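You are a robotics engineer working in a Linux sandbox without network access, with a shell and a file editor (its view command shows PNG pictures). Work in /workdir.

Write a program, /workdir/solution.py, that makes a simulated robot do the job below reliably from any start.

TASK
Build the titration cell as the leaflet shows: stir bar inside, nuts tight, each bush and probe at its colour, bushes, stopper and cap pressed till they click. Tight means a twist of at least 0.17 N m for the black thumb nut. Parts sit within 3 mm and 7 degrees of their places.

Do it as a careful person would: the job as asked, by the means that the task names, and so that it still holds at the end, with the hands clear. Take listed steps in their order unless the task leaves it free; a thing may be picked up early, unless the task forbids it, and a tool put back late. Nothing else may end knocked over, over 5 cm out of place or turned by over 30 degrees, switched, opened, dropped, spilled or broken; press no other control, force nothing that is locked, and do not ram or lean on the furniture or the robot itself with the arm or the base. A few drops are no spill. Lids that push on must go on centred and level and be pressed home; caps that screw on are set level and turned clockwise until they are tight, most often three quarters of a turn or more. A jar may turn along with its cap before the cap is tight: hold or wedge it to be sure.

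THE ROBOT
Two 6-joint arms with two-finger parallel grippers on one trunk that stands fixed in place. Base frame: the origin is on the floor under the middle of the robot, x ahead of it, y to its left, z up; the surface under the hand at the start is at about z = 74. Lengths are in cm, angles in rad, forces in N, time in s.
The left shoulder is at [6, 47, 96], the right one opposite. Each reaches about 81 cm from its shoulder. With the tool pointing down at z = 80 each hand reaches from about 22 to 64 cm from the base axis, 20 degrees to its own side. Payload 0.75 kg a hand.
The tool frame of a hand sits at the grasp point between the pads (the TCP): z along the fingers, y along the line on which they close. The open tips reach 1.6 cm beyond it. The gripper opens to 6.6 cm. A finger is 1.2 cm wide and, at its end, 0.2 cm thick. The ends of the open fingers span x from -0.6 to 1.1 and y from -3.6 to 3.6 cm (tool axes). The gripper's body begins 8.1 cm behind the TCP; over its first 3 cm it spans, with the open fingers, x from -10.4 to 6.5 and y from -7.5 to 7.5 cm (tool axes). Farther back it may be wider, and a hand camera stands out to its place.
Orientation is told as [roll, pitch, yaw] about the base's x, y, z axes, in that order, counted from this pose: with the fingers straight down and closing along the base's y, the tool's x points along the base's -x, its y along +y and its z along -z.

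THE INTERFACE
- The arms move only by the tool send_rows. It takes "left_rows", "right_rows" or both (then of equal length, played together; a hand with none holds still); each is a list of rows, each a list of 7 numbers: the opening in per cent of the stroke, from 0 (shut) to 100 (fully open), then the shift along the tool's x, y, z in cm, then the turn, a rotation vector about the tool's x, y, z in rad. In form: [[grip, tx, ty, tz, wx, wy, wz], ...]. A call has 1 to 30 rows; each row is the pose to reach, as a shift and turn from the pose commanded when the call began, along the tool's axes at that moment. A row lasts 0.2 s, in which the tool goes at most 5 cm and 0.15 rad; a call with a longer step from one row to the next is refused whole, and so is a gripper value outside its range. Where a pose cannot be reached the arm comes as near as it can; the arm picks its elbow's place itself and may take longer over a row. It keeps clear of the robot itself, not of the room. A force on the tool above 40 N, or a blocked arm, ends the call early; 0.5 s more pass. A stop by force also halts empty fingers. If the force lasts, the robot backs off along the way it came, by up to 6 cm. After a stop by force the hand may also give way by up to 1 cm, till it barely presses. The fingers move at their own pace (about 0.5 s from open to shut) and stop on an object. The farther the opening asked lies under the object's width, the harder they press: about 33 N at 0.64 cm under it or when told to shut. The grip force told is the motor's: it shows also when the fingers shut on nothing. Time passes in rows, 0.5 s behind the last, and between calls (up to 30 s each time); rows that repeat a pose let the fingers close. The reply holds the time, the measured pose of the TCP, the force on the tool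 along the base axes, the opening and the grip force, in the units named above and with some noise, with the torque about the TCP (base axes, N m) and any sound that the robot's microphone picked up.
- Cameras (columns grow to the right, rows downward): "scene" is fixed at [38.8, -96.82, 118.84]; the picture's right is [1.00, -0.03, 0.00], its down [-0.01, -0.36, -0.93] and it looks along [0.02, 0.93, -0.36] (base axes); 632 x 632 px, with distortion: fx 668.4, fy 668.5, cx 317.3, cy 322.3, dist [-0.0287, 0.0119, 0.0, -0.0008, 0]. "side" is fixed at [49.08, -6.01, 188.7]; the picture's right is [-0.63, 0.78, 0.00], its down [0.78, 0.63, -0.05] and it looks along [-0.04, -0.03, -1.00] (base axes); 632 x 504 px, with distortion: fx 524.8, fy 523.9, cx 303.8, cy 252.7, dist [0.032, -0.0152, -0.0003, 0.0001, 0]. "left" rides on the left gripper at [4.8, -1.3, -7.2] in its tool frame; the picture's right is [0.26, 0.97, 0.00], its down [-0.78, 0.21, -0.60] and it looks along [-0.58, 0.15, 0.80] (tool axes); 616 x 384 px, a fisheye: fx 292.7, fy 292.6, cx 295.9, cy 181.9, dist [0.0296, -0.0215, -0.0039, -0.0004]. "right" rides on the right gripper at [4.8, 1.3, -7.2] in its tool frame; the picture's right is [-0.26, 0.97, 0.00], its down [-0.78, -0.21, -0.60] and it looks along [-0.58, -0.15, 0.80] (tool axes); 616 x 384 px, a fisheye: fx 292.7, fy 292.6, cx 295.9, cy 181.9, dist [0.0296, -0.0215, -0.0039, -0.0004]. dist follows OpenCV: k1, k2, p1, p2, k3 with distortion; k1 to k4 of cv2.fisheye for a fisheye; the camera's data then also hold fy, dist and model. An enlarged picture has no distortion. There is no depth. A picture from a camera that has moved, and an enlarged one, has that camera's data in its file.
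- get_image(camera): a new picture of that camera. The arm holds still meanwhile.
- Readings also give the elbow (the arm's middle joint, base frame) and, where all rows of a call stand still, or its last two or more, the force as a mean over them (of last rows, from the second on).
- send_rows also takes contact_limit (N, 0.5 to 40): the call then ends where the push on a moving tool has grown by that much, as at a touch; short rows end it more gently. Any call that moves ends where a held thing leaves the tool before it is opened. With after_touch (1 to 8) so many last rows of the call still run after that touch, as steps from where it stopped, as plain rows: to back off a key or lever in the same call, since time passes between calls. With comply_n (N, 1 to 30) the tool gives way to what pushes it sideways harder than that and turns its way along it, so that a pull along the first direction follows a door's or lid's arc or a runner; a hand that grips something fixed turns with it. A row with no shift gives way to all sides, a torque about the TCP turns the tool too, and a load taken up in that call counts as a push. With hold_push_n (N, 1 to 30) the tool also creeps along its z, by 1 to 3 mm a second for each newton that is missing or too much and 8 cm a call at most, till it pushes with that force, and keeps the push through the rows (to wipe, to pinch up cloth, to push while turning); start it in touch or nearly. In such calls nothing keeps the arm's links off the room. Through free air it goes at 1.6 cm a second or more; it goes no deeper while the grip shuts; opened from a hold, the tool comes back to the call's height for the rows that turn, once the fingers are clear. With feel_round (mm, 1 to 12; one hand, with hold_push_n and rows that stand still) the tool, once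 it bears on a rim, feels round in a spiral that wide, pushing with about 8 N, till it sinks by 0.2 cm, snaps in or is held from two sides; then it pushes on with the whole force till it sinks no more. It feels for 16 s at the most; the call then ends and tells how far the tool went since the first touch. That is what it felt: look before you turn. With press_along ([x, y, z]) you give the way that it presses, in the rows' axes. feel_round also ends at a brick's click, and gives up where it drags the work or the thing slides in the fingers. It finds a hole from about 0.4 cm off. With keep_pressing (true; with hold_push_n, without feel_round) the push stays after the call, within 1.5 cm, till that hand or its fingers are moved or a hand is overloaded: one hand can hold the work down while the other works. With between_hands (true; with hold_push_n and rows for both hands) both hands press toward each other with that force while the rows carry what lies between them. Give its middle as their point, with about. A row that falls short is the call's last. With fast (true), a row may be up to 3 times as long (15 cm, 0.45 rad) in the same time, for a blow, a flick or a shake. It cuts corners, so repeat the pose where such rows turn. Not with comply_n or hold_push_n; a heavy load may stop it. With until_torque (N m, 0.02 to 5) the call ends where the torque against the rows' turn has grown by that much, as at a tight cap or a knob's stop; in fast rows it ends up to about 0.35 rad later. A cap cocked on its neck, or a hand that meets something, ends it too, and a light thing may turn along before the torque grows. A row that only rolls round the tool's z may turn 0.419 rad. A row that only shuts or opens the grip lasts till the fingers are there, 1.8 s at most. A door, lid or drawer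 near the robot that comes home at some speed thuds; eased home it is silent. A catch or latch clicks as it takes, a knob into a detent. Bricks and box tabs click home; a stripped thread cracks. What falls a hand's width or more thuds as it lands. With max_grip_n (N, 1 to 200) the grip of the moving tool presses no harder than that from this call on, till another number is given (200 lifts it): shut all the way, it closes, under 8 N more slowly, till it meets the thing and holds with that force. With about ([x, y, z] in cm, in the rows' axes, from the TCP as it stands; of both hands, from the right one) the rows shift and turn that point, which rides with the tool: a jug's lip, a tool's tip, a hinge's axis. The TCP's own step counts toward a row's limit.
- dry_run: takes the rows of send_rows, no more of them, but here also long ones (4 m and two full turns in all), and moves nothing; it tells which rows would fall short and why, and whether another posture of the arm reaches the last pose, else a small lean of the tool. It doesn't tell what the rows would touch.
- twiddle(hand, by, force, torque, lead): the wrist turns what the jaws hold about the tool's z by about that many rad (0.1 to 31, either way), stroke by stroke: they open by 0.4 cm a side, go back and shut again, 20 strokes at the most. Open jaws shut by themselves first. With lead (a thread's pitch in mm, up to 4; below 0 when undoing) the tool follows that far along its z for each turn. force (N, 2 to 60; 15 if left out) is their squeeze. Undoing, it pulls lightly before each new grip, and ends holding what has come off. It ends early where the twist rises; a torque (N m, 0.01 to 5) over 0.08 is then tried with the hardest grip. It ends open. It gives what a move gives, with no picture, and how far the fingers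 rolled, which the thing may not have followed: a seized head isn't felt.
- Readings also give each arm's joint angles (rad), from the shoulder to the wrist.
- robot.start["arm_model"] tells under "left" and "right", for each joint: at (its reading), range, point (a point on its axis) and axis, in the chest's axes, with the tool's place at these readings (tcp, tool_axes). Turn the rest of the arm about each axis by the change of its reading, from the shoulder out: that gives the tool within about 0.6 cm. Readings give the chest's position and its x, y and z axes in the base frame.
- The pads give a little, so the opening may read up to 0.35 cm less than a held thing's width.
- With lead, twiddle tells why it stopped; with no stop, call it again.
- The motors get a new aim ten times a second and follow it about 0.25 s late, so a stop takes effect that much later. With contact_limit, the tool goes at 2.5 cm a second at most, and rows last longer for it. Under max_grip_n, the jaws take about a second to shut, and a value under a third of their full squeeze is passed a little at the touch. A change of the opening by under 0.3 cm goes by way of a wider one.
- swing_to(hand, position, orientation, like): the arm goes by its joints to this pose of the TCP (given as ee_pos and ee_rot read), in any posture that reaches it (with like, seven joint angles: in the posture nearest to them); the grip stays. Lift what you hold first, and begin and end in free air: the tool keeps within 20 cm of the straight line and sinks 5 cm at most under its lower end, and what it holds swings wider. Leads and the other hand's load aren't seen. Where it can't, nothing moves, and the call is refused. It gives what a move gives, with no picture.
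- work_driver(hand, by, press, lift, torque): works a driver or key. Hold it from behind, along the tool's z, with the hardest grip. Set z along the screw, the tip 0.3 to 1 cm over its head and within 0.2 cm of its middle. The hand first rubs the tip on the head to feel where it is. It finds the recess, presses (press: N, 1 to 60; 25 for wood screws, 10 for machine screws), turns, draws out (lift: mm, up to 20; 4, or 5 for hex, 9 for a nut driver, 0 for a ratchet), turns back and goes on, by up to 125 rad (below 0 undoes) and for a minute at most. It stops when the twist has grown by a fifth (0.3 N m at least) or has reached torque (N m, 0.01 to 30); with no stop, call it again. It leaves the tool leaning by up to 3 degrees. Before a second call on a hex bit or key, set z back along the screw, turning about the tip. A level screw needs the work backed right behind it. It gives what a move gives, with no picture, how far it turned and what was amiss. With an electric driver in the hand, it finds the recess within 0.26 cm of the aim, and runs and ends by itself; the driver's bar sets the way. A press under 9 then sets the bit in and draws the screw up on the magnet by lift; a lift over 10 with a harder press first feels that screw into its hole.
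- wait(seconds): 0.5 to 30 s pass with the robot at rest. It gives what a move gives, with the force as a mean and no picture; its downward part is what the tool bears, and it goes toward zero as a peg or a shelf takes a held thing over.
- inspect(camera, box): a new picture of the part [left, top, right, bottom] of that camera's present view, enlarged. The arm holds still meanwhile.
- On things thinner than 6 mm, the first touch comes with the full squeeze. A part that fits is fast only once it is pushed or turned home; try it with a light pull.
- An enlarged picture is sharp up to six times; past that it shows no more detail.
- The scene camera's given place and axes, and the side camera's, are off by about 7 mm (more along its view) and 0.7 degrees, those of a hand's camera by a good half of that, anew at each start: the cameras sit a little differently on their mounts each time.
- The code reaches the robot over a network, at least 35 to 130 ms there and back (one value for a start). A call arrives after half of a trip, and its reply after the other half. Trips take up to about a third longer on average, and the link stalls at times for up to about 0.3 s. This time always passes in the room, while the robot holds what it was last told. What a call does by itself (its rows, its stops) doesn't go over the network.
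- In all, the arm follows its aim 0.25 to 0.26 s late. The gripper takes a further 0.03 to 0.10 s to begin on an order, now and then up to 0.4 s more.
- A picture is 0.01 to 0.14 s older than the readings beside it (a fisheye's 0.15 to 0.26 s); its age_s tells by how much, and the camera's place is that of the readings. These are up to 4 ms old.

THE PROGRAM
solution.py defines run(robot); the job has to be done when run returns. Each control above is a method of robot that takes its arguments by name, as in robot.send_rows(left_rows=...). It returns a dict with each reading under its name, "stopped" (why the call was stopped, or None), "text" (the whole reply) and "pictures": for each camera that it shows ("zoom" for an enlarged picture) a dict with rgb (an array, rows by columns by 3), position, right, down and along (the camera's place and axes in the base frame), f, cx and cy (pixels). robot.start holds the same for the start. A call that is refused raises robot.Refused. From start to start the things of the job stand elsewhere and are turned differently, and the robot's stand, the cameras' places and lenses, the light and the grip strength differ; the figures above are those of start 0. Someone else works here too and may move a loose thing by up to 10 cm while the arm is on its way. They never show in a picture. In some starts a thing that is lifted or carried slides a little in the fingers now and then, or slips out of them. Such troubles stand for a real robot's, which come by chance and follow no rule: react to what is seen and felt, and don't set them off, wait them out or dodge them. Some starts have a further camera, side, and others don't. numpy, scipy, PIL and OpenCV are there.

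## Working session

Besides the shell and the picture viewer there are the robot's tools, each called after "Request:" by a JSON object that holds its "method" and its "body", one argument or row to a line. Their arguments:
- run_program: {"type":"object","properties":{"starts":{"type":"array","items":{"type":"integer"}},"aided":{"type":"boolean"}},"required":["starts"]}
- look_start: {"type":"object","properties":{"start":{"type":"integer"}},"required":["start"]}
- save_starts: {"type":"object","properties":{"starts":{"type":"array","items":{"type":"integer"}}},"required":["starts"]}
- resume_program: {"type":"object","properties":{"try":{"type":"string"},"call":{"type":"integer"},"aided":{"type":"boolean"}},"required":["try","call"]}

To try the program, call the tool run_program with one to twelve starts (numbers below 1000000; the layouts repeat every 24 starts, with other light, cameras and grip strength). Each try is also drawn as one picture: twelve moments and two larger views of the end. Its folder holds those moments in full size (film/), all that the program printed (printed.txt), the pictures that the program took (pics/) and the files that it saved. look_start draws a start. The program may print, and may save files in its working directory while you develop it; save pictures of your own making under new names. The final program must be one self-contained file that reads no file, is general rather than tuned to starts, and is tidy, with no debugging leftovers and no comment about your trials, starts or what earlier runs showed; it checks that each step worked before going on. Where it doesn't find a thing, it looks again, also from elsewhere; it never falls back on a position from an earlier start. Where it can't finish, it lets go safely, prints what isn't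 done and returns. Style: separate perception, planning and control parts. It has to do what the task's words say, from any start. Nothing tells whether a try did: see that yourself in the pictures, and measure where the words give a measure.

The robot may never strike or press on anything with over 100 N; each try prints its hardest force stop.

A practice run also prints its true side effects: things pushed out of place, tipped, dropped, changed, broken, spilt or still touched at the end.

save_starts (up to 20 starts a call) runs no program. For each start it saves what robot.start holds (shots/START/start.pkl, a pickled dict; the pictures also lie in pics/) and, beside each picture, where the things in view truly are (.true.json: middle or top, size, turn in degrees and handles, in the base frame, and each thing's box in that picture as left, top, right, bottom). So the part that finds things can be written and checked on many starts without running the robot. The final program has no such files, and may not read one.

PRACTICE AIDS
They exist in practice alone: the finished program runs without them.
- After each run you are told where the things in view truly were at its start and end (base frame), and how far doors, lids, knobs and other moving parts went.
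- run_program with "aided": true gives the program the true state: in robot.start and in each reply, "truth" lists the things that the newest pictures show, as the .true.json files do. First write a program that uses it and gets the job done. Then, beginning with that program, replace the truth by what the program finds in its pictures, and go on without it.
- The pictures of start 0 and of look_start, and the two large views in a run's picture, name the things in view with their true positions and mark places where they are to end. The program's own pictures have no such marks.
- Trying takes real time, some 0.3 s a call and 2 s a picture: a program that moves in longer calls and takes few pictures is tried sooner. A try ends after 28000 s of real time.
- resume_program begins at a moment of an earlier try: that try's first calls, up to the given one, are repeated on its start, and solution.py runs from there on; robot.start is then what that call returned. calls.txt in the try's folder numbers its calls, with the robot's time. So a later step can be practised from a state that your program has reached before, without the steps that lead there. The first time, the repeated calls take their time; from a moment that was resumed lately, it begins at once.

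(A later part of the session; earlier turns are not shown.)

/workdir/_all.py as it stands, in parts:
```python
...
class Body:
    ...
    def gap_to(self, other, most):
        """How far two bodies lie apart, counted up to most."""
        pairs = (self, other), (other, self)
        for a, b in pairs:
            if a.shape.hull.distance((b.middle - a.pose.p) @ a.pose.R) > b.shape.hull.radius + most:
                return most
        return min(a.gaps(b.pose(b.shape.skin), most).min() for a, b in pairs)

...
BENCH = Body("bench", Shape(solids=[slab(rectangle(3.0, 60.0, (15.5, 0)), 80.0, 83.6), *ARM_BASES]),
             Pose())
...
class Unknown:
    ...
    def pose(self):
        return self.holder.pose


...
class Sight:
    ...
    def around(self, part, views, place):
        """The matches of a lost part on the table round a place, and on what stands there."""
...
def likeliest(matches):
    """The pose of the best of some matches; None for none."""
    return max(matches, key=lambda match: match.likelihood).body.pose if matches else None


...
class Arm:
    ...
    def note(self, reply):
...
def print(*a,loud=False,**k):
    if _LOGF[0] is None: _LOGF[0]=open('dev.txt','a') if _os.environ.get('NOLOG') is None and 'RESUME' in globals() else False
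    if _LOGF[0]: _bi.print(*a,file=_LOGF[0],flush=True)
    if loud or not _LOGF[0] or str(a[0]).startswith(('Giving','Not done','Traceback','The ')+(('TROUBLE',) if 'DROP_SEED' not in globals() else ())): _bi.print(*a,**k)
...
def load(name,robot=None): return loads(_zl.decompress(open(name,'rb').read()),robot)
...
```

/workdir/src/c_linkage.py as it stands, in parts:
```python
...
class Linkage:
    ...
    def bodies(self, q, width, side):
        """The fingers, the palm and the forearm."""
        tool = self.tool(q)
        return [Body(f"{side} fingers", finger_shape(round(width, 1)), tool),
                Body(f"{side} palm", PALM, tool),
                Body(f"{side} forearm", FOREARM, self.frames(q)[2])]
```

View /workdir/runs/055_start280/dbg_040.jpg

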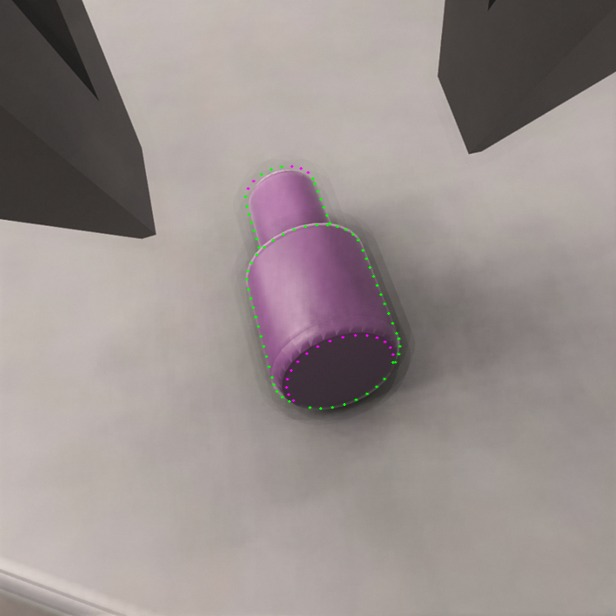

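View /workdir/runs/055_start280/dbg_041.jpg

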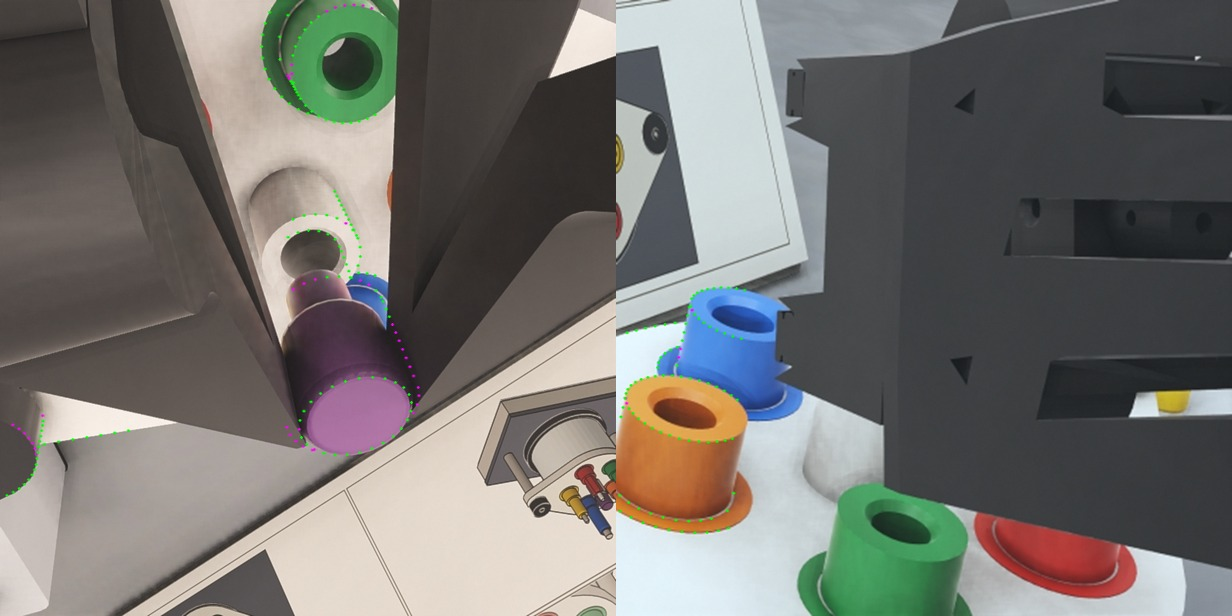

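```bash
cd /workdir && cat hook.py; sed -n 385,470p runs/055_start280/dev.txt | cut -c1-200; ls runs/055_start280 | grep -v dbg_ | tr '\n' ' '
```

```text
# ---- development hook ----
import pickle as _pk, io as _io, time as _time, traceback as _tb, base64 as _b64, zlib as _zl, os as _os
np.set_printoptions(precision=2,suppress=True,linewidth=200)
import builtins as _bi
_LOGF=[None]
def print(*a,loud=False,**k):
    if _LOGF[0] is None: _LOGF[0]=open('dev.txt','a') if _os.environ.get('NOLOG') is None and 'RESUME' in globals() else False
    if _LOGF[0]: _bi.print(*a,file=_LOGF[0],flush=True)
    if loud or not _LOGF[0] or str(a[0]).startswith(('Giving','Not done','Traceback','The ')+(('TROUBLE',) if 'DROP_SEED' not in globals() else ())): _bi.print(*a,**k)
class Proxy:
    def __init__(s,robot,n=0):
        s.robot,s.n,s.start,s.Refused,s.log,s.truth,s.job=robot,n,robot.start,robot.Refused,[],{},None
        s.keep(robot.start)
    def keep(s,r):
        t=r.get('truth') or []
        if isinstance(t,dict): t=t.get('things',t)
        if t: s.last_truth=t
    def __getattr__(s,name):
        f=getattr(s.robot,name)
        def call(**kw):
            t0=_time.time()
            try: r=f(**kw)
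            except s.Refused as e:
                print('REFUSED',name,str(e)[:200]);s.log.append(dict(n=s.n,name=name,refused=str(e)));raise
            s.n+=1;s.keep(r)
            fr=_tb.extract_stack()[-6:-1]
            s.log.append(dict(n=s.n,name=name,kw=kw,r={k:v for k,v in r.items() if k!='pictures'},dt=_time.time()-t0,where=[x.name for x in fr],
                 before={a.side:(a.aim,a.reading,a.offsets,a.bias.p,a.bias.R) for a in s.job.arms} if s.job else None))
            if r.get('stopped'): print('  STOP',s.n,name,str(r['stopped'])[:90])
            if r.get('heard'): print('  HEARD',s.n,r['heard'],name,[x.name for x in fr][-4:])
            if 'short' in r['text']: print('  TEXT',s.n,[l[:200] for l in r['text'].split('\n') if 'short' in l])
            return r
        return call
def _named():
    d={}
    for k,v in globals().items():
        if isinstance(v,(type,Kind,Shape)) and getattr(v,'__module__',None) in (Pose.__module__,): d[k]=v
        if k in('BUSHES','PROBES'): d.update({f'{k}.{c}':x for c,x in v.items()})
    d.update({k+'.shape':v.shape for k,v in list(d.items()) if isinstance(v,Kind)})
    d['BENCH']=BENCH
    d.update({f'F.{w/10}':finger_shape(round(w/10,1)) for w in range(0,68)})
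    return d
def dumps(obj):
    ids={id(v):k for k,v in _named().items()}
    class P(_pk.Pickler):
        def persistent_id(s,o):
            if isinstance(o,Proxy): return 'ROBOT'
            if isinstance(o,dict) and 'pictures' in o and not KEEP_RGB[0]: return 'NONE'
            return ids.get(id(o))
    b=_io.BytesIO();P(b,4).dump(obj);return b.getvalue()
def loads(b,robot=None):
    d=_named();d['ROBOT']=robot;d['NONE']=None
    class U(_pk.Unpickler):
        def persistent_load(s,k): return d[k]
    return U(_io.BytesIO(b)).load()
def _view_state(v):
    d={k:x for k,x in v.__dict__.items() if k not in('masks','blurs')};d['blurs']={}
    if not KEEP_RGB[0]: d['rgb']=None
    return d
def _view_copy(v):
    c=View.__new__(View);c.__dict__.update(v.__dict__);return c
View.__copy__=_view_copy
KEEP_RGB=[True];View.__getstate__=_view_state
def save(name,obj,rgb=True):
    KEEP_RGB[0]=rgb;open(name,'wb').write(_zl.compress(dumps(obj),1));KEEP_RGB[0]=True
def load(name,robot=None): return loads(_zl.decompress(open(name,'rb').read()),robot)
def snap(job,tag=''):
    save(f'state_{job.robot.n:04d}.bin',job,rgb=False);print(f'[{job.robot.n}] t={_time.time()-T0:.0f} cpu={_time.process_time():.0f}',tag)
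T0=_time.time()
def run(robot):
    if RESUME:
        px=Proxy(robot,RESUME[1]);job=load(globals().get('STATE') or f'/workdir/runs/{RESUME[0]}/state_{RESUME[1]:04d}.bin',px)
    else:
        px=Proxy(robot);job=Job(px)
    px.job=job
    job.robot=px
    if not hasattr(job,'link'): job.link=Link(px)
    job.link.robot=px;job.link.arms=job.arms
    for o in (job.sight,*job.arms): o.link=job.link
    try: main(job)
    except Exception: print(_tb.format_exc()[-1500:],loud=True)
    finally: _pk.dump(px.log,open('log.pkl','wb'));print('end',px.n,'t=%.0f'%(_time.time()-T0),_time.strftime('%H:%M:%S',_time.gmtime(T0)),loud=True)
VERBOSE=set(); SHOTS=[0]
def debug(tag,*a):
    if tag in('spot','gauge','check'):
        name,share,views,bodies,covers=a;SHOTS[0]+=1;ims=[]
        print(f'  {tag}#{SHOTS[0]}',name,np.round(share,2))
        if PICS:
            for v in views:
                im=np.ascontiguousarray(v.rgb).copy()
                for b in bodies:
                    e=Edges(v,b,covers)
                    for p,w in zip(e.pixels,e.hits() if len(e) else []): cv2.circle(im,(int(round(p[0]*16)),int(round(p[1]*16))),12,(0,255,0) if w else (255,0,255),-1,cv2.LINE_AA,4)
                ims.append(np.pad(im[::-1,::-1],((0,616-im.shape[0]),(0,0),(0,0))))
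            cv2.imwrite(f'dbg_{SHOTS[0]:03d}.jpg',np.hstack(ims)[:,:,::-1],[1,92])
    elif tag=='say': print(*a)
    elif tag=='gauging':
        if SAVE_GAUGE: save(f'gauge_{SHOTS[0]+1:03d}.bin',(a[0].link.robot.n,*a),rgb=False)
    elif tag=='snap': snap(*a)
    elif tag=='st': st(*a)
    elif tag=='twist':
        job,arm,nut,idle,first=a;t=[x for x in getattr(job.robot,'last_truth',[]) if 'nut' in x['name'] and abs(x['centre'][1]-nut.home.p[1])<2 and x['centre'][2]>80]
        if first: GLOBAL['tw']=[]
        else:
            GLOBAL['tw'].append('%d@%s'%(100*(arm.torque[2]-GLOBAL['idle']),int(t[0]['yaw']) if t else ''))
            if _tb.extract_stack()[-2].line.endswith('False)'): print('  tw',' '.join(GLOBAL['tw']),t[0]['centre'][2] if t else '')
        GLOBAL['idle']=idle
    elif tag=='explored': a[0].views=a[1];save('explore.bin',a[0]);a[0].views=None
    elif tag=='finding':
        print('  finding',a[1].name,a[3][:2]);a[0].views=a[2];a[0].sought=a[1],a[3];save(f'find_{a[0].robot.n:04d}.bin',a[0]);a[0].views=None
    elif tag=='matches':
        GLOBAL.setdefault('matches',[]).append(a);del GLOBAL['matches'][:-40]
        m=[(round(m.likelihood,2),*m.body.middle.round(1).tolist()) for m in sorted(a[1],key=lambda m:-m.likelihood) if m.likelihood>0.35]
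        if m and not GLOBAL.get('quiet'): print('    match',a[0].name,*['%.2f@%.1f,%.1f,%.1f'%x for x in m[:3]])
    elif tag=='enter' and tag in VERBOSE: st(*a,'  enter')
    elif tag in VERBOSE: print('  ',tag,*[np.array2string(np.array(x)*(1e3 if tag=='settle' and k==2 else 1),precision=3 if k<2 else 0,suppress_small=True) for k,x in enumerate(a)])
PICS=True;SAVE_GAUGE=True
GLOBAL={}
def st(job,arm,tag=''): print(tag,'h %.2f'%arm.height,(arm.tool@arm.hold).twist_to(arm.load.home_for(arm.tool@arm.hold))[[0,1,3,4,5]]*[1,1,57,57,57],'F',np.array(job.robot.log[-1]['r'][arm.side+'_ft_force']),'T',arm.torque,'w',arm.width)
def upgrade(job):
    job.views=None;job.sight.calibration=None
    for a,b in zip(job.arms,job.arms[::-1]):
        a.other=b
        for k,v in dict(trim=np.zeros((2,6)),load=None,hold=None).items(): a.__dict__.setdefault(k,v)
    for p in job.world.parts: p.__dict__.setdefault('last_seen',None)
    return {p.name:p for p in job.world.parts}
DROP blue probe 2.9 @ 1233 w 0.0 to [([62.8, -30.6, 79.8], 0)]
TROUBLE the blue probe has slipped
Trying again: the blue probe has slipped
  finding blue probe [ 63.1  -31.46]
    match blue probe 1.11@62.9,-31.4,79.8
leg blue probe [('right', 35, np.float64(2.3))]
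  spot#58 blue probe 0.93
   grip 1.34 [ 0.043  0.029  0.053 -0.003  0.007  0.002]
  gauge#59 blue probe [0.94 0.88 0.94 0.86]
  enter h 5.97 [ 0.02 -0.03  0.32 -0.08 -0.  ] F [-11.6  -9.1  -1.5] T [ 0.11 -0.24  0.02] w 1.34
  enter h 5.64 [-0.02 -0.1  -0.1  -0.    0.  ] F [5.9 4.6 2.1] T [-0.28  0.2   0.01] w 1.34
  enter h 4.77 [-0.04 -0.04 -0.02  0.25 -0.  ] F [1.  1.1 3.9] T [-0.13  0.26 -0.04] w 1.34
  enter h 3.14 [ 0.   -0.03 -0.02  0.13 -0.  ] F [-6.4 -3.4  2. ] T [ 0.14 -0.27  0.04] w 1.34
  enter h 1.44 [ 0.09 -0.02  0.13 -0.23  0.  ] F [2.2 1.8 3.9] T [-0.1   0.27 -0.05] w 1.34
  enter h 0.18 [-0.02 -0.09 -0.04  0.01  0.  ] F [1.1 0.2 4.4] T [-0.14  0.24 -0.05] w 1.34
  HEARD 1272 snap send_rows ['push_home', 'press', 'send', '__call__']
  enter h 0.04 [-0.08 -0.08 -0.21  0.14 -0.  ] F [4.1 4.  8.4] T [-0.3   0.26  0.  ] w 1.34
  gauge#60 blue probe [0.82 0.86 0.82 0.88]
  at [ 0.06  0.05  0.06 -0.   -0.  ] True 1
[1277] t=3090 cpu=195 blue probe
leg green probe [('right', 28, np.float64(2.3))]
  spot#61 green probe 1.0
   grip 1.25 [ 0.036 -0.117  0.016  0.01   0.001  0.002]
  gauge#62 green probe [0.95 0.85 0.83 0.86]
  enter h 6.15 [-0.05 -0.05  0.39  0.15 -0.  ] F [0.3 0.3 3.5] T [-0.26  0.15  0.05] w 1.25
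  enter h 5.26 [-0.01  0.07  0.26  0.34 -0.  ] F [1.9 1.5 4.5] T [-0.2   0.12  0.03] w 1.25
  enter h 4.81 [-0.02  0.03  0.28  0.26 -0.  ] F [0.2 0.8 3.6] T [-0.28  0.13  0.03] w 1.25
  enter h 3.24 [ 0.01  0.04  0.29  0.25 -0.  ] F [0.4 0.6 4. ] T [-0.23  0.17  0.04] w 1.25
  enter h 1.66 [-0.01  0.05  0.12  0.39 -0.  ] F [-1.1 -2.1  4.7] T [-0.18  0.12 -0.03] w 1.25
  enter h 0.05 [-0.    0.05  0.22  0.26 -0.  ] F [0.2 0.2 5.5] T [-0.3   0.19  0.01] w 1.25
  enter h 0.05 [ 0.    0.04  0.03  0.11 -0.  ] F [-4.  -2.2  6.3] T [ 0.18 -0.11 -0.03] w 1.25
  gauge#63 green probe [0.96 0.85 0.86 0.85]
  at [-0.05 -0.04 -0.02 -0.    0.  ] True 0
[1310] t=3170 cpu=202 green probe
leg yellow probe [('right', 28, np.float64(2.3))]
  spot#64 yellow probe 0.98
   grip 1.26 [ 0.078 -0.053 -0.151  0.003  0.011  0.001]
DROP yellow probe 3.1 @ 1321 w 0.0 to [([58.6, -27.0, 79.4], 0)]
TROUBLE the yellow probe has slipped
Trying again: the yellow probe has slipped
  finding yellow probe [ 58.75 -27.65]
    match yellow probe 1.08@58.6,-27.8,79.4
leg yellow probe [('right', 28, np.float64(2.3))]
  spot#65 yellow probe 1.0
   grip 1.24 [ 0.028 -0.034  0.037  0.005  0.001  0.001]
  gauge#66 yellow probe [0.97 0.82 0.8  0.84]
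  enter h 6.09 [-0.02 -0.08 -0.25 -0.44  0.  ] F [-1.7 -1.5  3.7] T [-0.19  0.23  0.  ] w 1.24
  enter h 5.26 [-0.01  0.03 -0.   -0.22  0.  ] F [-3.9 -2.1  0.6] T [ 0.21 -0.08 -0.04] w 1.24
  enter h 4.80 [ 0.03  0.   -0.05 -0.14  0.  ] F [0.7 1.4 4.3] T [-0.14  0.18  0.03] w 1.24
  enter h 3.34 [ 0.04  0.02 -0.04 -0.1   0.  ] F [1.3 0.8 4.2] T [-0.15  0.14  0.03] w 1.24
  enter h 1.62 [ 0.06  0.    0.   -0.14  0.  ] F [0.8 1.1 4.7] T [-0.23  0.14  0.08] w 1.24
  enter h 0.03 [ 0.04  0.01  0.06 -0.17  0.  ] F [ 0.4 -0.3  4.8] T [-0.2   0.22  0.03] w 1.24
  enter h 0.03 [ 0.02 -0.    0.05 -0.12  0.  ] F [-4.7 -2.   4.4] T [ 0.21 -0.2  -0.02] w 1.24
  gauge#67 yellow probe [0.98 0.83 0.82 0.83]
  at [ 0.05  0.06 -0.03  0.01 -0.01] True 0
[1362] t=3284 cpu=213 yellow probe
leg red probe [('right', 28, np.float64(2.4))]
  spot#68 red probe 0.95
   grip 1.26 [ 0.115 -0.    -0.029 -0.003  0.01  -0.001]
  gauge#69 red probe [0.97 0.84 0.82 0.86]
  enter h 5.79 [ 0.01 -0.03 -0.29 -0.04  0.08] F [-0.2 -0.6  3.3] T [-0.16  0.19 -0.1 ] w 1.27
  enter h 5.01 [-0.11  0.08 -0.07  0.08  0.18] F [1.1 0.2 4.4] T [-0.13  0.25 -0.1 ] w 1.27
  enter h 3.24 [-0.07  0.09 -0.02  0.1   0.19] F [0.5 0.1 4. ] T [-0.11  0.25 -0.14] w 1.27
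  enter h 1.64 [-0.06  0.07 -0.11  0.12  0.12] F [0.4 0.4 4.4] T [-0.13  0.25 -0.1 ] w 1.27
  enter h 0.17 [-0.04  0.08 -0.1   0.27 -0.02] F [2.2 1.2 4.1] T [-0.16  0.21 -0.17] w 1.27
  enter h 0.01 [-0.    0.06 -0.14  0.13  0.08] F [0.9 1.1 3.3] T [-0.14 -0.05  0.03] w 1.27
  gauge#70 red probe [0.94 0.83 0.82 0.83]
  at [-0.01 -0.   -0.02  0.   -0.  ] True 0
[1389] t=3361 cpu=224 red probe
leg cap [('right', 42, np.float64(2.5))]
  spot#71 cap 0.96
   grip 2.09 [ 0.01   0.088  0.03  -0.006 -0.001 -0.006]
  gauge#72 cap [0.98 0.85 0.85 0.85]
  enter h 0.54 [ 0.04  0.05 -0.03 -0.12  0.  ] F [-6.5 -4.8  2. ] T [-0.04 -0.08  0.05] w 2.09
  enter h 0.13 [-0.04  0.04  0.15  0.31 -0.  ] F [-3.6 -3.1  6.3] T [-0.08  0.29 -0.06] w 2.09
  enter h 0.13 [-0.03  0.01 -0.33 -0.01  0.  ] F [-2.8 -2.6  4.1] T [ 0.08 -0.25  0.02] w 2.09
  HEARD 1415 pop send_rows ['push_home', 'press', 'send', '__call__']
  enter h 0.09 [ 0.01  0.03 -0.37 -0.26  0.  ] F [-4.1 -4.8  7.2] T [ 0.17 -0.28  0.03] w 2.09
  HEARD 1416 snap send_rows ['push_home', 'press', 'send', '__call__']
  enter h -0.01 [ 0.02  0.08 -0.29 -0.43  0.  ] F [-2.2 -1.  10.8] T [ 0.21 -0.3  -0.02] w 2.09
  HEARD 1417 snap send_rows ['push_home', 'press', 'send', '__call__']
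  enter h 0.03 [-0.01  0.01 -0.24 -0.08  0.  ] F [2.4 0.1 6.8] T [-0.19  0.34 -0.01] w 2.09
  gauge#73 cap [0.94 0.79 0.79 0.79]
  at [-0.02 -0.01  0.    0.    0.02] True 0
[1422] t=3446 cpu=231 cap
Not done: the stopper was not heard to click
calls.txt dev.txt explore.bin film film.png find_0087.bin find_0123.bin find_0180.bin find_0204.bin find_0629.bin find_0749.bin find_0801.bin find_0903.bin find_0912.bin find_0924.bin find_0935.bin find_0946.bin find_0957.bin find_1247.bin find_1335.bin gauge_004.bin gauge_005.bin gauge_009.bin gauge_010.bin gauge_012.bin gauge_013.bin gauge_014.bin gauge_015.bin gauge_016.bin gauge_017.bin gauge_018.bin gauge_022.bin gauge_023.bin gauge_025.bin gauge_026.bin gauge_029.bin gauge_030.bin gauge_034.bin gauge_035.bin gauge_037.bin gauge_038.bin gauge_041.bin gauge_042.bin gauge_044.bin gauge_045.bin gauge_046.bin gauge_047.bin gauge_048.bin gauge_049.bin gauge_050.bin gauge_051.bin gauge_052.bin gauge_053.bin gauge_055.bin gauge_056.bin gauge_059.bin gauge_060.bin gauge_062.bin gauge_063.bin gauge_066.bin gauge_067.bin gauge_069.bin gauge_070.bin gauge_072.bin gauge_073.bin log.pkl pics printed.txt solution.py state_0059.bin state_0123.bin state_0155.bin state_0231.bin state_0272.bin state_0523.bin state_0601.bin state_0687.bin state_0724.bin state_0774.bin state_0855.bin state_0878.bin state_1192.bin state_1221.bin state_1277.bin state_1310.bin state_1362.bin state_1389.bin state_1422.bin 
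```

```bash
cd /workdir && grep -n -B6 -A6 "STOP" runs/055_start280/dev.txt | cut -c1-220; for d in runs/055_*; do echo $d $(grep -c STOP $d/dev.txt) $(grep -c DROP $d/dev.txt); done
```

```text
109-DROP orange bush 3.0 @ 614 w 0.01 to [([56.9, 1.3, 75.1], 0)]
110-TROUBLE the orange bush has slipped
111-Trying again: the orange bush has slipped
112-  finding orange bush [57.73  0.58]
113-    match orange bush 1.03@57.4,0.5,75.1 0.57@57.6,0.3,75.1 0.37@57.5,0.3,75.0
114-leg orange bush [('left', 42, np.float64(23.8)), ('right', 28, np.float64(2.4))]
115:  STOP 632 send_rows stopped in row 8 (left hand): the force on the tool passed its limit at 58 N (the readings
116-TROUBLE stopped in row 8 (left hand): the force on the tool passed its limit at 58 N (the readings are from after the stop); the commanded pose is now the measured one
117-Trying again: stopped in row 8 (left hand): the force on the tool passed its limit at 58 N (the readings are from after the stop); the commanded pose is now the measured one
118-leg orange bush [('left', 42, np.float64(23.8)), ('right', 28, np.float64(2.4))]
119:  STOP 636 send_rows stopped in row 8 (left hand): the force on the tool passed its limit at 40 N (the readings
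120-TROUBLE stopped in row 8 (left hand): the force on the tool passed its limit at 40 N (the readings are from after the stop); the commanded pose is now the measured one
121-Trying again: stopped in row 8 (left hand): the force on the tool passed its limit at 40 N (the readings are from after the stop); the commanded pose is now the measured one
122-leg orange bush [('left', 42, np.float64(23.8)), ('right', 28, np.float64(2.4))]
123:  STOP 640 send_rows stopped in row 8 (left hand): the force on the tool passed its limit at 74 N (the readings
124-TROUBLE stopped in row 8 (left hand): the force on the tool passed its limit at 74 N (the readings are from after the stop); the commanded pose is now the measured one
125-Trying again: stopped in row 8 (left hand): the force on the tool passed its limit at 74 N (the readings are from after the stop); the commanded pose is now the measured one
126-leg orange bush [('left', 42, np.float64(23.8)), ('right', 28, np.float64(2.4))]
127-  spot#20 orange bush 1.0
128-   grip 1.77 [-0.003  0.143 -0.005 -0.004 -0.002 -0.001]
129-REFUSED swing_to it found no way there; nothing moved
runs/055_start264 0 6
runs/055_start266 0 4
runs/055_start267 0 5
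runs/055_start268 0 8
runs/055_start269 0 10
runs/055_start271 0 8
runs/055_start274 0 6
runs/055_start277 0 6
runs/055_start278 0 7
runs/055_start280 3 9
runs/055_start282 0 8
runs/055_start285 0 5
```

```bash
cd /workdir && sed -n 1,22p runs/055_start280/dev.txt | cut -c1-200; sed -n 88,150p runs/055_start280/dev.txt | cut -c1-220; sed -n 600,645p runs/055_start280/calls.txt | cut -c1-200
```

```text
cell 0.78 [ 53.25 -10.17  74.  ]
    match blue probe 1.04@62.9,-31.4,79.8
    match yellow probe 1.10@58.5,-27.8,79.4 0.70@41.5,21.6,79.4
    match green probe 1.17@64.1,-26.6,79.4
    match red probe 1.16@57.3,-32.6,79.6
    match orange probe 1.01@61.5,-36.3,81.3 0.37@36.5,-42.0,81.3
    match lid 0.88@58.5,13.8,75.5
    match left thumb nut 0.96@48.2,14.6,74.7 0.96@34.4,14.1,74.8
    match right thumb nut 0.96@48.2,14.6,74.7 0.96@34.4,14.1,74.8
    match blue bush 1.08@43.1,11.1,75.1
    match orange bush 1.00@57.5,0.7,75.1 0.54@38.9,-41.0,75.1
    match green bush 0.93@51.9,-41.8,75.1
    match red bush 0.99@48.7,-29.7,75.1
    match yellow bush 1.06@44.4,19.9,75.1
    match cap 1.08@39.0,-41.0,74.6 0.90@58.0,0.6,74.7
    match stopper 0.99@35.0,-9.9,75.5
    match stir bar 0.91@38.4,5.0,74.5
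[59] t=201 cpu=27 survey
leg stir bar [('right', 20, np.float64(7.2))]
  spot#1 stir bar 0.98
   grip 0.76 [ 0.015 -0.057  0.058  0.007 -0.006  0.002]
DROP stir bar 3.2 @ 71 w 0.04 to [([38.6, 4.5, 74.5], 0)]
  tw 15@-110 36@-111 27@-112 15@-112 14@-112 25@-112 85.7
  tw 11@-112 34@-113 22@-113 21@-113 11@-113 23@-113 85.7
  tw 12@-114 26@-114 19@-114 17@-114 18@-115 20@-115 85.7
  tw 18@-115 26@-115 26@-115 25@-115 17@-116 13@-116 85.7
  tw 18@-116 15@-116 28@-116 85.7
  gauge#16 left thumb nut [0.86 0.92 1.   0.9 ]
[523] t=1386 cpu=78 left thumb nut
  gauge#17 right thumb nut [0.87 0.91 0.87 0.98]
  height 0.02
  friction right [0.   0.02 0.   0.   0.02 0.  ]
  tw 13@-19 8@-26 12@-33 13@-40 11@-46 14@-54 85.8
  tw 12@-59 9@-66 16@-73 16@-80 20@-86 20@-93 85.8
  tw 14@-93 11@-98 18@-104 17@-111 23@-118 22@-123 85.8
  tw 20@-124 22@-128 23@-133 27@-139 22@-146 27@-152 85.8
  tw 13@-153 26@-156 23@-162 27@-168 27@-174 35@-180 85.8
  tw 26@180 26@176 31@171 33@166 85.7
  gauge#18 right thumb nut [0.84 0.96 0.91 0.99]
[601] t=1599 cpu=82 right thumb nut
leg orange bush [('left', 42, np.float64(12.8)), ('right', 28, np.float64(2.4))]
  spot#19 orange bush 1.0
   grip 1.78 [ 0.078  0.003  0.024 -0.     0.002 -0.001]
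DROP orange bush 3.0 @ 614 w 0.01 to [([56.9, 1.3, 75.1], 0)]
TROUBLE the orange bush has slipped
Trying again: the orange bush has slipped
  finding orange bush [57.73  0.58]
    match orange bush 1.03@57.4,0.5,75.1 0.57@57.6,0.3,75.1 0.37@57.5,0.3,75.0
leg orange bush [('left', 42, np.float64(23.8)), ('right', 28, np.float64(2.4))]
  STOP 632 send_rows stopped in row 8 (left hand): the force on the tool passed its limit at 58 N (the readings
TROUBLE stopped in row 8 (left hand): the force on the tool passed its limit at 58 N (the readings are from after the stop); the commanded pose is now the measured one
Trying again: stopped in row 8 (left hand): the force on the tool passed its limit at 58 N (the readings are from after the stop); the commanded pose is now the measured one
leg orange bush [('left', 42, np.float64(23.8)), ('right', 28, np.float64(2.4))]
  STOP 636 send_rows stopped in row 8 (left hand): the force on the tool passed its limit at 40 N (the readings
TROUBLE stopped in row 8 (left hand): the force on the tool passed its limit at 40 N (the readings are from after the stop); the commanded pose is now the measured one
Trying again: stopped in row 8 (left hand): the force on the tool passed its limit at 40 N (the readings are from after the stop); the commanded pose is now the measured one
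leg orange bush [('left', 42, np.float64(23.8)), ('right', 28, np.float64(2.4))]
  STOP 640 send_rows stopped in row 8 (left hand): the force on the tool passed its limit at 74 N (the readings
TROUBLE stopped in row 8 (left hand): the force on the tool passed its limit at 74 N (the readings are from after the stop); the commanded pose is now the measured one
Trying again: stopped in row 8 (left hand): the force on the tool passed its limit at 74 N (the readings are from after the stop); the commanded pose is now the measured one
leg orange bush [('left', 42, np.float64(23.8)), ('right', 28, np.float64(2.4))]
  spot#20 orange bush 1.0
   grip 1.77 [-0.003  0.143 -0.005 -0.004 -0.002 -0.001]
REFUSED swing_to it found no way there; nothing moved
REFUSED swing_to it found no way there; nothing moved
REFUSED swing_to it found no way there; nothing moved
leg orange bush [('right', 28, np.float64(2.4))]
  spot#21 orange bush 0.89
   grip 1.85 [ 0.062 -0.013  0.016  0.    -0.001  0.002]
  gauge#22 orange bush [0.82 0.93 0.94 0.92]
  enter h 0.86 [-0.01  0.02 -0.18 -0.35  0.  ] F [-3.1 -1.8  2.3] T [-0.08  0.01  0.01] w 1.85
  HEARD 681 snap send_rows ['glide', 'track', 'send', '__call__']
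  enter h 0.12 [ 0.    0.06 -0.04  0.03 -0.  ] F [3.2 3.4 5.1] T [-0.2   0.21  0.03] w 1.85
  enter h 0.08 [-0.02  0.02 -0.06  0.25 -0.  ] F [4.8 4.5 7.1] T [-0.16  0.04 -0.04] w 1.85
  gauge#23 orange bush [0.82 0.93 0.94 0.92]
  at [-0.    0.    0.01  0.    0.  ] True 0
[687] t=1830 cpu=103 orange bush
leg blue bush [('right', 42, np.float64(3.5))]
  spot#24 blue bush 0.87
   grip 1.79 [ 0.071 -0.005 -0.013  0.004 -0.005  0.   ]
  gauge#25 blue bush [0.89 0.95 0.96 0.93]
  enter h 0.77 [-0.02 -0.06 -0.32 -0.2   0.  ] F [-1.7 -1.9  3.7] T [-0.21  0.24 -0.1 ] w 1.78
  enter h 0.18 [ 0.    0.08 -0.    0.08 -0.  ] F [3.  1.7 5.4] T [-0.08  0.27 -0.08] w 1.78
  enter h 0.09 [ 0.01  0.08 -0.06  0.06 -0.  ] F [2.3 1.8 5.3] T [-0.11  0.18 -0.09] w 1.78
  HEARD 719 snap send_rows ['push_home', 'press', 'send', '__call__']
600 1010.3 s inspect
601 1010.4 s inspect
602 1014.1 s send_rows
603 1016.5 s swing_to
604 1017.5 s send_rows
605 1020.6 s swing_to
606 1022.9 s send_rows
607 1024.2 s send_rows
608 1024.2 s inspect
609 1025.8 s send_rows
610 1026.8 s send_rows
611 1028.0 s send_rows
612 1029.2 s send_rows
613 1030.4 s send_rows
614 1031.6 s send_rows
615 1031.7 s get_image
616 1032.7 s send_rows
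617 1034.8 s wait
618 1035.8 s send_rows
619 1038.0 s send_rows
620 1040.7 s swing_to
621 1041.7 s send_rows
622 1043.3 s send_rows
623 1043.3 s get_image
624 1044.8 s swing_to
625 1045.8 s send_rows
626 1045.9 s get_image
627 1047.8 s swing_to
628 1048.8 s send_rows
629 1049.0 s get_image
630 1055.0 s send_rows
631 1058.3 s swing_to
632 1060.4 s send_rows
633 1062.5 s wait
634 1066.5 s send_rows
635 1067.4 s swing_to
636 1069.5 s send_rows
637 1071.6 s wait
638 1075.8 s send_rows
639 1076.7 s swing_to
640 1078.8 s send_rows
641 1080.9 s wait
642 1085.0 s send_rows
643 1085.8 s swing_to
644 1088.5 s send_rows
645 1089.5 s send_rows
```

```bash
cd /workdir && export OMP_NUM_THREADS=1 && cat > t110.py <<'EOF'
from dev import *
L=pickle.load(open('runs/055_start280/log.pkl','rb'))
job=load('runs/055_start280/find_0629.bin');part,place=job.sought
found=job.sight.around(part,job.views,place);part.pose=likeliest(found)
arm=job.arms[0]
print('cell',job.world.cell.pose.p,np.degrees(job.world.cell.pose.yaw),'offsets',arm.offsets)
for e in L:
    if e['n'] in (605,606,607,609,610,631,632,633,635,636,639,640,643,644,645,647,648) and 'r' in e:
        r=e['r'];arm.note(r)
        bs=arm.bodies()
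        gaps=[(round(b.gap_to(o,5),2),b.name,o.name) for b in bs for o in [*job.world.bodies,BENCH]]
        print(e['n'],e['name'],e['where'][-5:-1],r['left_ee_pos'],np.round(arm.q,2),'F',r['left_ft_force'],'T',r['left_wrist_torque'],'w',r['left_gripper_width'],sorted(gaps)[:2])
EOF
python3 t110.py; cat src/c_linkage.py
```

```text
    match orange bush 1.03@57.4,0.5,75.1 0.57@57.6,0.3,75.1 0.37@57.5,0.3,75.0
cell [ 53.25 -10.73  74.  ] -0.7402270433473511 offsets [-0.   -0.   -0.   -0.03 -0.04 -0.06]
605 swing_to ['reach', 'travel', 'cross', 'swing'] [56.44, 1.99, 89.75] [-0.66  0.84  0.92 -0.4   0.72 -2.53] F [-16.1, 11.3, -0.6] T [-0.13, -0.32, 0.08] w 3.35 [(np.float64(2.57), 'left fingers', 'left thumb nut'), (np.float64(3.38), 'left fingers', 'cell')]
606 send_rows ['travel', 'cross', 'track', 'send'] [56.16, 2.17, 78.61] [-0.65  1.    1.   -0.55  0.51 -2.36] F [0.3, 0.0, 4.8] T [0.2, 0.24, -0.2] w 3.35 [(np.float64(1.01), 'left fingers', 'cell'), (np.float64(1.69), 'left fingers', 'orange bush')]
607 send_rows ['pick', 'approach', 'open_to', 'send'] [56.15, 2.17, 78.5] [-0.65  1.    1.   -0.55  0.51 -2.36] F [-3.6, 3.7, 3.8] T [0.02, 0.12, -0.06] w 3.04 [(np.float64(1.11), 'left fingers', 'cell'), (np.float64(1.59), 'left fingers', 'orange bush')]
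609 send_rows ['dropping', 'glide', 'track', 'send'] [56.4, 1.81, 75.45] [-0.65  1.08  0.97 -0.61  0.47 -2.29] F [-9.6, 7.8, 4.7] T [0.14, 0.19, -0.14] w 3.04 [(np.float64(0.33), 'left fingers', 'orange bush'), (np.float64(0.41), 'left fingers', 'cell')]
610 send_rows ['grasp', 'settle', 'track', 'send'] [56.35, 1.88, 75.32] [-0.65  1.08  0.97 -0.6   0.47 -2.29] F [10.1, -8.2, -5.6] T [-0.15, -0.16, 0.09] w 3.04 [(np.float64(0.34), 'left fingers', 'orange bush'), (np.float64(0.52), 'left fingers', 'cell')]
631 swing_to ['reach', 'travel', 'cross', 'swing'] [56.63, 2.06, 92.32] [-0.65  0.83  0.87 -0.38  0.78 -2.58] F [14.7, -11.9, -1.1] T [0.09, 0.02, -0.06] w 6.58 [(np.float64(4.57), 'left fingers', 'left thumb nut'), (5, 'left fingers', 'bench')]
632 send_rows ['travel', 'cross', 'track', 'send'] [56.55, 2.35, 84.57] [-0.64  0.92  0.96 -0.48  0.64 -2.43] F [1.5, -1.0, -7.2] T [-0.19, -0.16, 0.17] w 6.58 [(np.float64(0.07), 'left fingers', 'lid'), (np.float64(0.34), 'left fingers', 'left thumb nut')]
633 wait ['assemble', 'install', 'persist', 'take_stock'] [56.57, 2.33, 84.69] [-0.64  0.91  0.96 -0.48  0.64 -2.43] F [2.8, -0.8, -7.0] T [-0.19, -0.18, 0.14] w 6.57 [(np.float64(0.06), 'left fingers', 'lid'), (np.float64(0.26), 'left fingers', 'left thumb nut')]
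635 swing_to ['reach', 'travel', 'cross', 'swing'] [56.62, 2.14, 92.14] [-0.65  0.83  0.88 -0.37  0.78 -2.57] F [3.0, -1.5, 3.9] T [0.1, 0.28, -0.06] w 6.58 [(np.float64(4.37), 'left fingers', 'left thumb nut'), (5, 'left fingers', 'bench')]
636 send_rows ['travel', 'cross', 'track', 'send'] [56.54, 2.43, 82.88] [-0.64  0.93  0.99 -0.51  0.59 -2.41] F [0.7, -0.1, -7.0] T [-0.18, -0.25, 0.12] w 6.58 [(np.float64(0.32), 'left fingers', 'lid'), (np.float64(0.72), 'left fingers', 'cell')]
639 swing_to ['reach', 'travel', 'cross', 'swing'] [56.59, 2.06, 92.08] [-0.66  0.83  0.87 -0.37  0.78 -2.58] F [-1.9, 0.7, 2.6] T [0.02, 0.03, -0.02] w 6.58 [(np.float64(4.31), 'left fingers', 'left thumb nut'), (5, 'left fingers', 'bench')]
640 send_rows ['travel', 'cross', 'track', 'send'] [56.42, 1.78, 86.5] [-0.65  0.88  0.97 -0.5   0.63 -2.4 ] F [-8.8, 7.3, 3.5] T [-0.39, -0.06, -0.17] w 6.58 [(np.float64(0.11), 'left fingers', 'left thumb nut'), (np.float64(0.94), 'left fingers', 'cell')]
643 swing_to ['reach', 'travel', 'cross', 'swing'] [56.65, 2.14, 92.19] [-0.65  0.83  0.88 -0.37  0.78 -2.58] F [-16.2, 13.4, -1.8] T [-0.24, -0.22, 0.13] w 6.58 [(np.float64(4.4), 'left fingers', 'left thumb nut'), (5, 'left fingers', 'bench')]
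644 send_rows ['travel', 'cross', 'track', 'send'] [56.21, 2.0, 78.42] [-0.66  1.01  0.99 -0.54  0.52 -2.37] F [-1.8, 2.0, 3.7] T [0.18, 0.21, -0.2] w 6.58 [(np.float64(0.44), 'left fingers', 'cell'), (np.float64(1.96), 'left fingers', 'lid')]
645 send_rows ['pick', 'approach', 'open_to', 'send'] [56.21, 2.02, 78.28] [-0.66  1.01  1.   -0.55  0.5  -2.35] F [3.5, -2.4, 1.5] T [0.17, 0.17, -0.18] w 3.09 [(np.float64(0.94), 'left fingers', 'cell'), (np.float64(1.43), 'left fingers', 'orange bush')]
647 send_rows ['dropping', 'glide', 'track', 'send'] [56.24, 1.87, 75.27] [-0.66  1.08  0.97 -0.6   0.47 -2.29] F [-12.2, 9.1, 5.8] T [0.19, 0.18, -0.19] w 3.09 [(np.float64(0.48), 'left fingers', 'orange bush'), (np.float64(0.49), 'left fingers', 'cell')]
648 send_rows ['pick', 'grasp', 'shut', 'send'] [56.29, 1.88, 75.3] [-0.66  1.08  0.98 -0.6   0.46 -2.29] F [-8.7, 7.3, 4.1] T [0.02, 0.29, -0.14] w 1.77 [(np.float64(-0.16), 'left fingers', 'orange bush'), (np.float64(0.7), 'left fingers', 'cell')]
# ======================================================================================
# Kinematics of an arm
# ======================================================================================

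UPPER_ARM = np.array([5.955, 0.0, 30.0])
LOWER_ARM, HAND_LENGTH, LONGEST_REACH = 30.0, 19.975, 59.9
JOINT_LOW = np.array([-3.05, -1.815, 0.035, -3.05, -1.83, -3.05])
JOINT_HIGH = np.array([3.05, 1.222, 3.107, 3.05, 2.2, 3.05])
ELBOW_STRAIGHT = np.arctan2(UPPER_ARM[0], UPPER_ARM[2])
HAND_DOWN = np.diag([-1.0, 1.0, -1.0])


def leaning(lean, heading=0.0):
    """Tool axes with the fingers leaning toward a heading and the camera behind them."""
    return rot_z(heading) @ rot_y(-lean) @ HAND_DOWN


class Linkage:
    """Waist, shoulder, elbow, forearm roll, wrist pitch and wrist roll."""

    TURNS = (rot_z, rot_y, rot_y, rot_z, rot_y, rot_z)
    AXES = (2, 1, 1, 2, 1, 2)
    LINKS = (ORIGIN, ORIGIN, UPPER_ARM, UP * LOWER_ARM, ORIGIN, ORIGIN)
    MASSES = ((1, UPPER_ARM / 2, 0.8), (2, UP * LOWER_ARM / 2, 0.6), (5, (-0.5, 0.0, 6.5), 0.9))

    def __init__(self, shoulder):
        self.shoulder = shoulder

    def frames(self, q):
        frames = [Pose(self.shoulder)]
        for angle, link, turn in zip(q, self.LINKS, self.TURNS):
            frames.append(Pose(frames[-1](link), frames[-1].R @ turn(angle)))
        return frames[1:]

    def tool(self, q):
        return self.frames(q)[-1] @ Pose(UP * HAND_LENGTH)

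    def jacobian(self, q, point):
        """How a point on the tool shifts and how the tool turns, for each joint."""
        frames = self.frames(q)
        axes = np.array([frame.R[:, k] for frame, k in zip(frames, self.AXES)])
        return np.vstack([np.cross(axes, point - [frame.p for frame in frames]).T, axes.T])

    def weight_torques(self, q):
        """The torque of the arm's own weight about each joint, in N m."""
        frames = self.frames(q)
        return sum(-0.0981 * mass * self.jacobian(q, frames[link](at))[2] * (np.arange(6) <= link)
                   for link, at, mass in self.MASSES)

    def solve(self, p, R, near=np.zeros(6)):
        """Joint angles for a tool pose or a stack of them; out of reach, the arm is straight."""
        wrist = p - R[..., 2] * HAND_LENGTH - self.shoulder
        upper = np.linalg.norm(UPPER_ARM)
        bend = np.arccos(np.clip(((wrist ** 2).sum(-1) - upper ** 2 - LOWER_ARM ** 2)
                                 / (2 * upper * LOWER_ARM), -1, 1))
        waist = np.arctan2(wrist[..., 1], wrist[..., 0])
        dip = (np.arctan2(np.hypot(wrist[..., 0], wrist[..., 1]), wrist[..., 2])
               - np.arctan2(LOWER_ARM * np.sin(bend), upper + LOWER_ARM * np.cos(bend)))
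        M = (rot_z(waist) @ rot_y(dip + bend)).swapaxes(-1, -2) @ R
        roll, spin = np.arctan2(M[..., 1, 2], M[..., 0, 2]), np.arctan2(M[..., 2, 1], -M[..., 2, 0])
        pitch = np.arccos(np.clip(M[..., 2, 2], -1, 1))
        arm = [waist, dip - ELBOW_STRAIGHT, bend + ELBOW_STRAIGHT]
        plain = np.stack([*arm, roll, pitch, spin], -1)
        flipped = np.stack([*arm, wrap(roll + np.pi), -pitch, wrap(spin + np.pi)], -1)
        nearer = np.abs(plain - near).sum(-1) <= np.abs(flipped - near).sum(-1)
        return np.where(nearer[..., None], plain, flipped)

    def within_reach(self, tool):
        """The tool pose, drawn toward the shoulder as far as it takes to reach it."""
        wrist = tool.p - tool.axis * HAND_LENGTH - self.shoulder
        return tool.shifted(-unit(wrist) * max(0.0, np.linalg.norm(wrist) - LONGEST_REACH))

    def approach(self, start, goal, point, tolerance, ease):
        """Joint angles near start that bring the tool near goal, by weighted least squares.

        tolerance is the error allowed in the place of a point (tool axes) and in the tool's
        turn, along the base axes; ease is how far each joint may move for as much.
        """
        q, tolerance, ease = start, np.asarray(tolerance), np.broadcast_to(ease, 6)
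        for _ in range(4):
            at = self.tool(q) @ Pose(point)
            rows = np.vstack([self.jacobian(q, at.p) / tolerance[:, None], np.diag(1 / ease)])
            misses = np.r_[at.twist_to(goal @ Pose(point)) / tolerance, (start - q) / ease]
            q = q + np.linalg.lstsq(rows, misses, rcond=None)[0]
            q = np.clip(q, JOINT_LOW, JOINT_HIGH)
        return q

    def straight_way(self, a, b):
        """Postures between two, with the tool on a straight line and the wrist never flipping."""
        start, end = self.tool(a), self.tool(b)
        count = int(np.linalg.norm(end.p - start.p) / 2.0 + np.abs(b - a).max() / 0.2) + 1
        return [self.approach(a + share * (b - a), start.toward(end, share), ORIGIN,
                              spread(0.02, 0.05), 0.1)
                for share in np.arange(1, count + 1) / count]

    def bodies(self, q, width, side):
        """The fingers, the palm and the forearm."""
        tool = self.tool(q)
        return [Body(f"{side} fingers", finger_shape(round(width, 1)), tool),
                Body(f"{side} palm", PALM, tool),
                Body(f"{side} forearm", FOREARM, self.frames(q)[2])]
```

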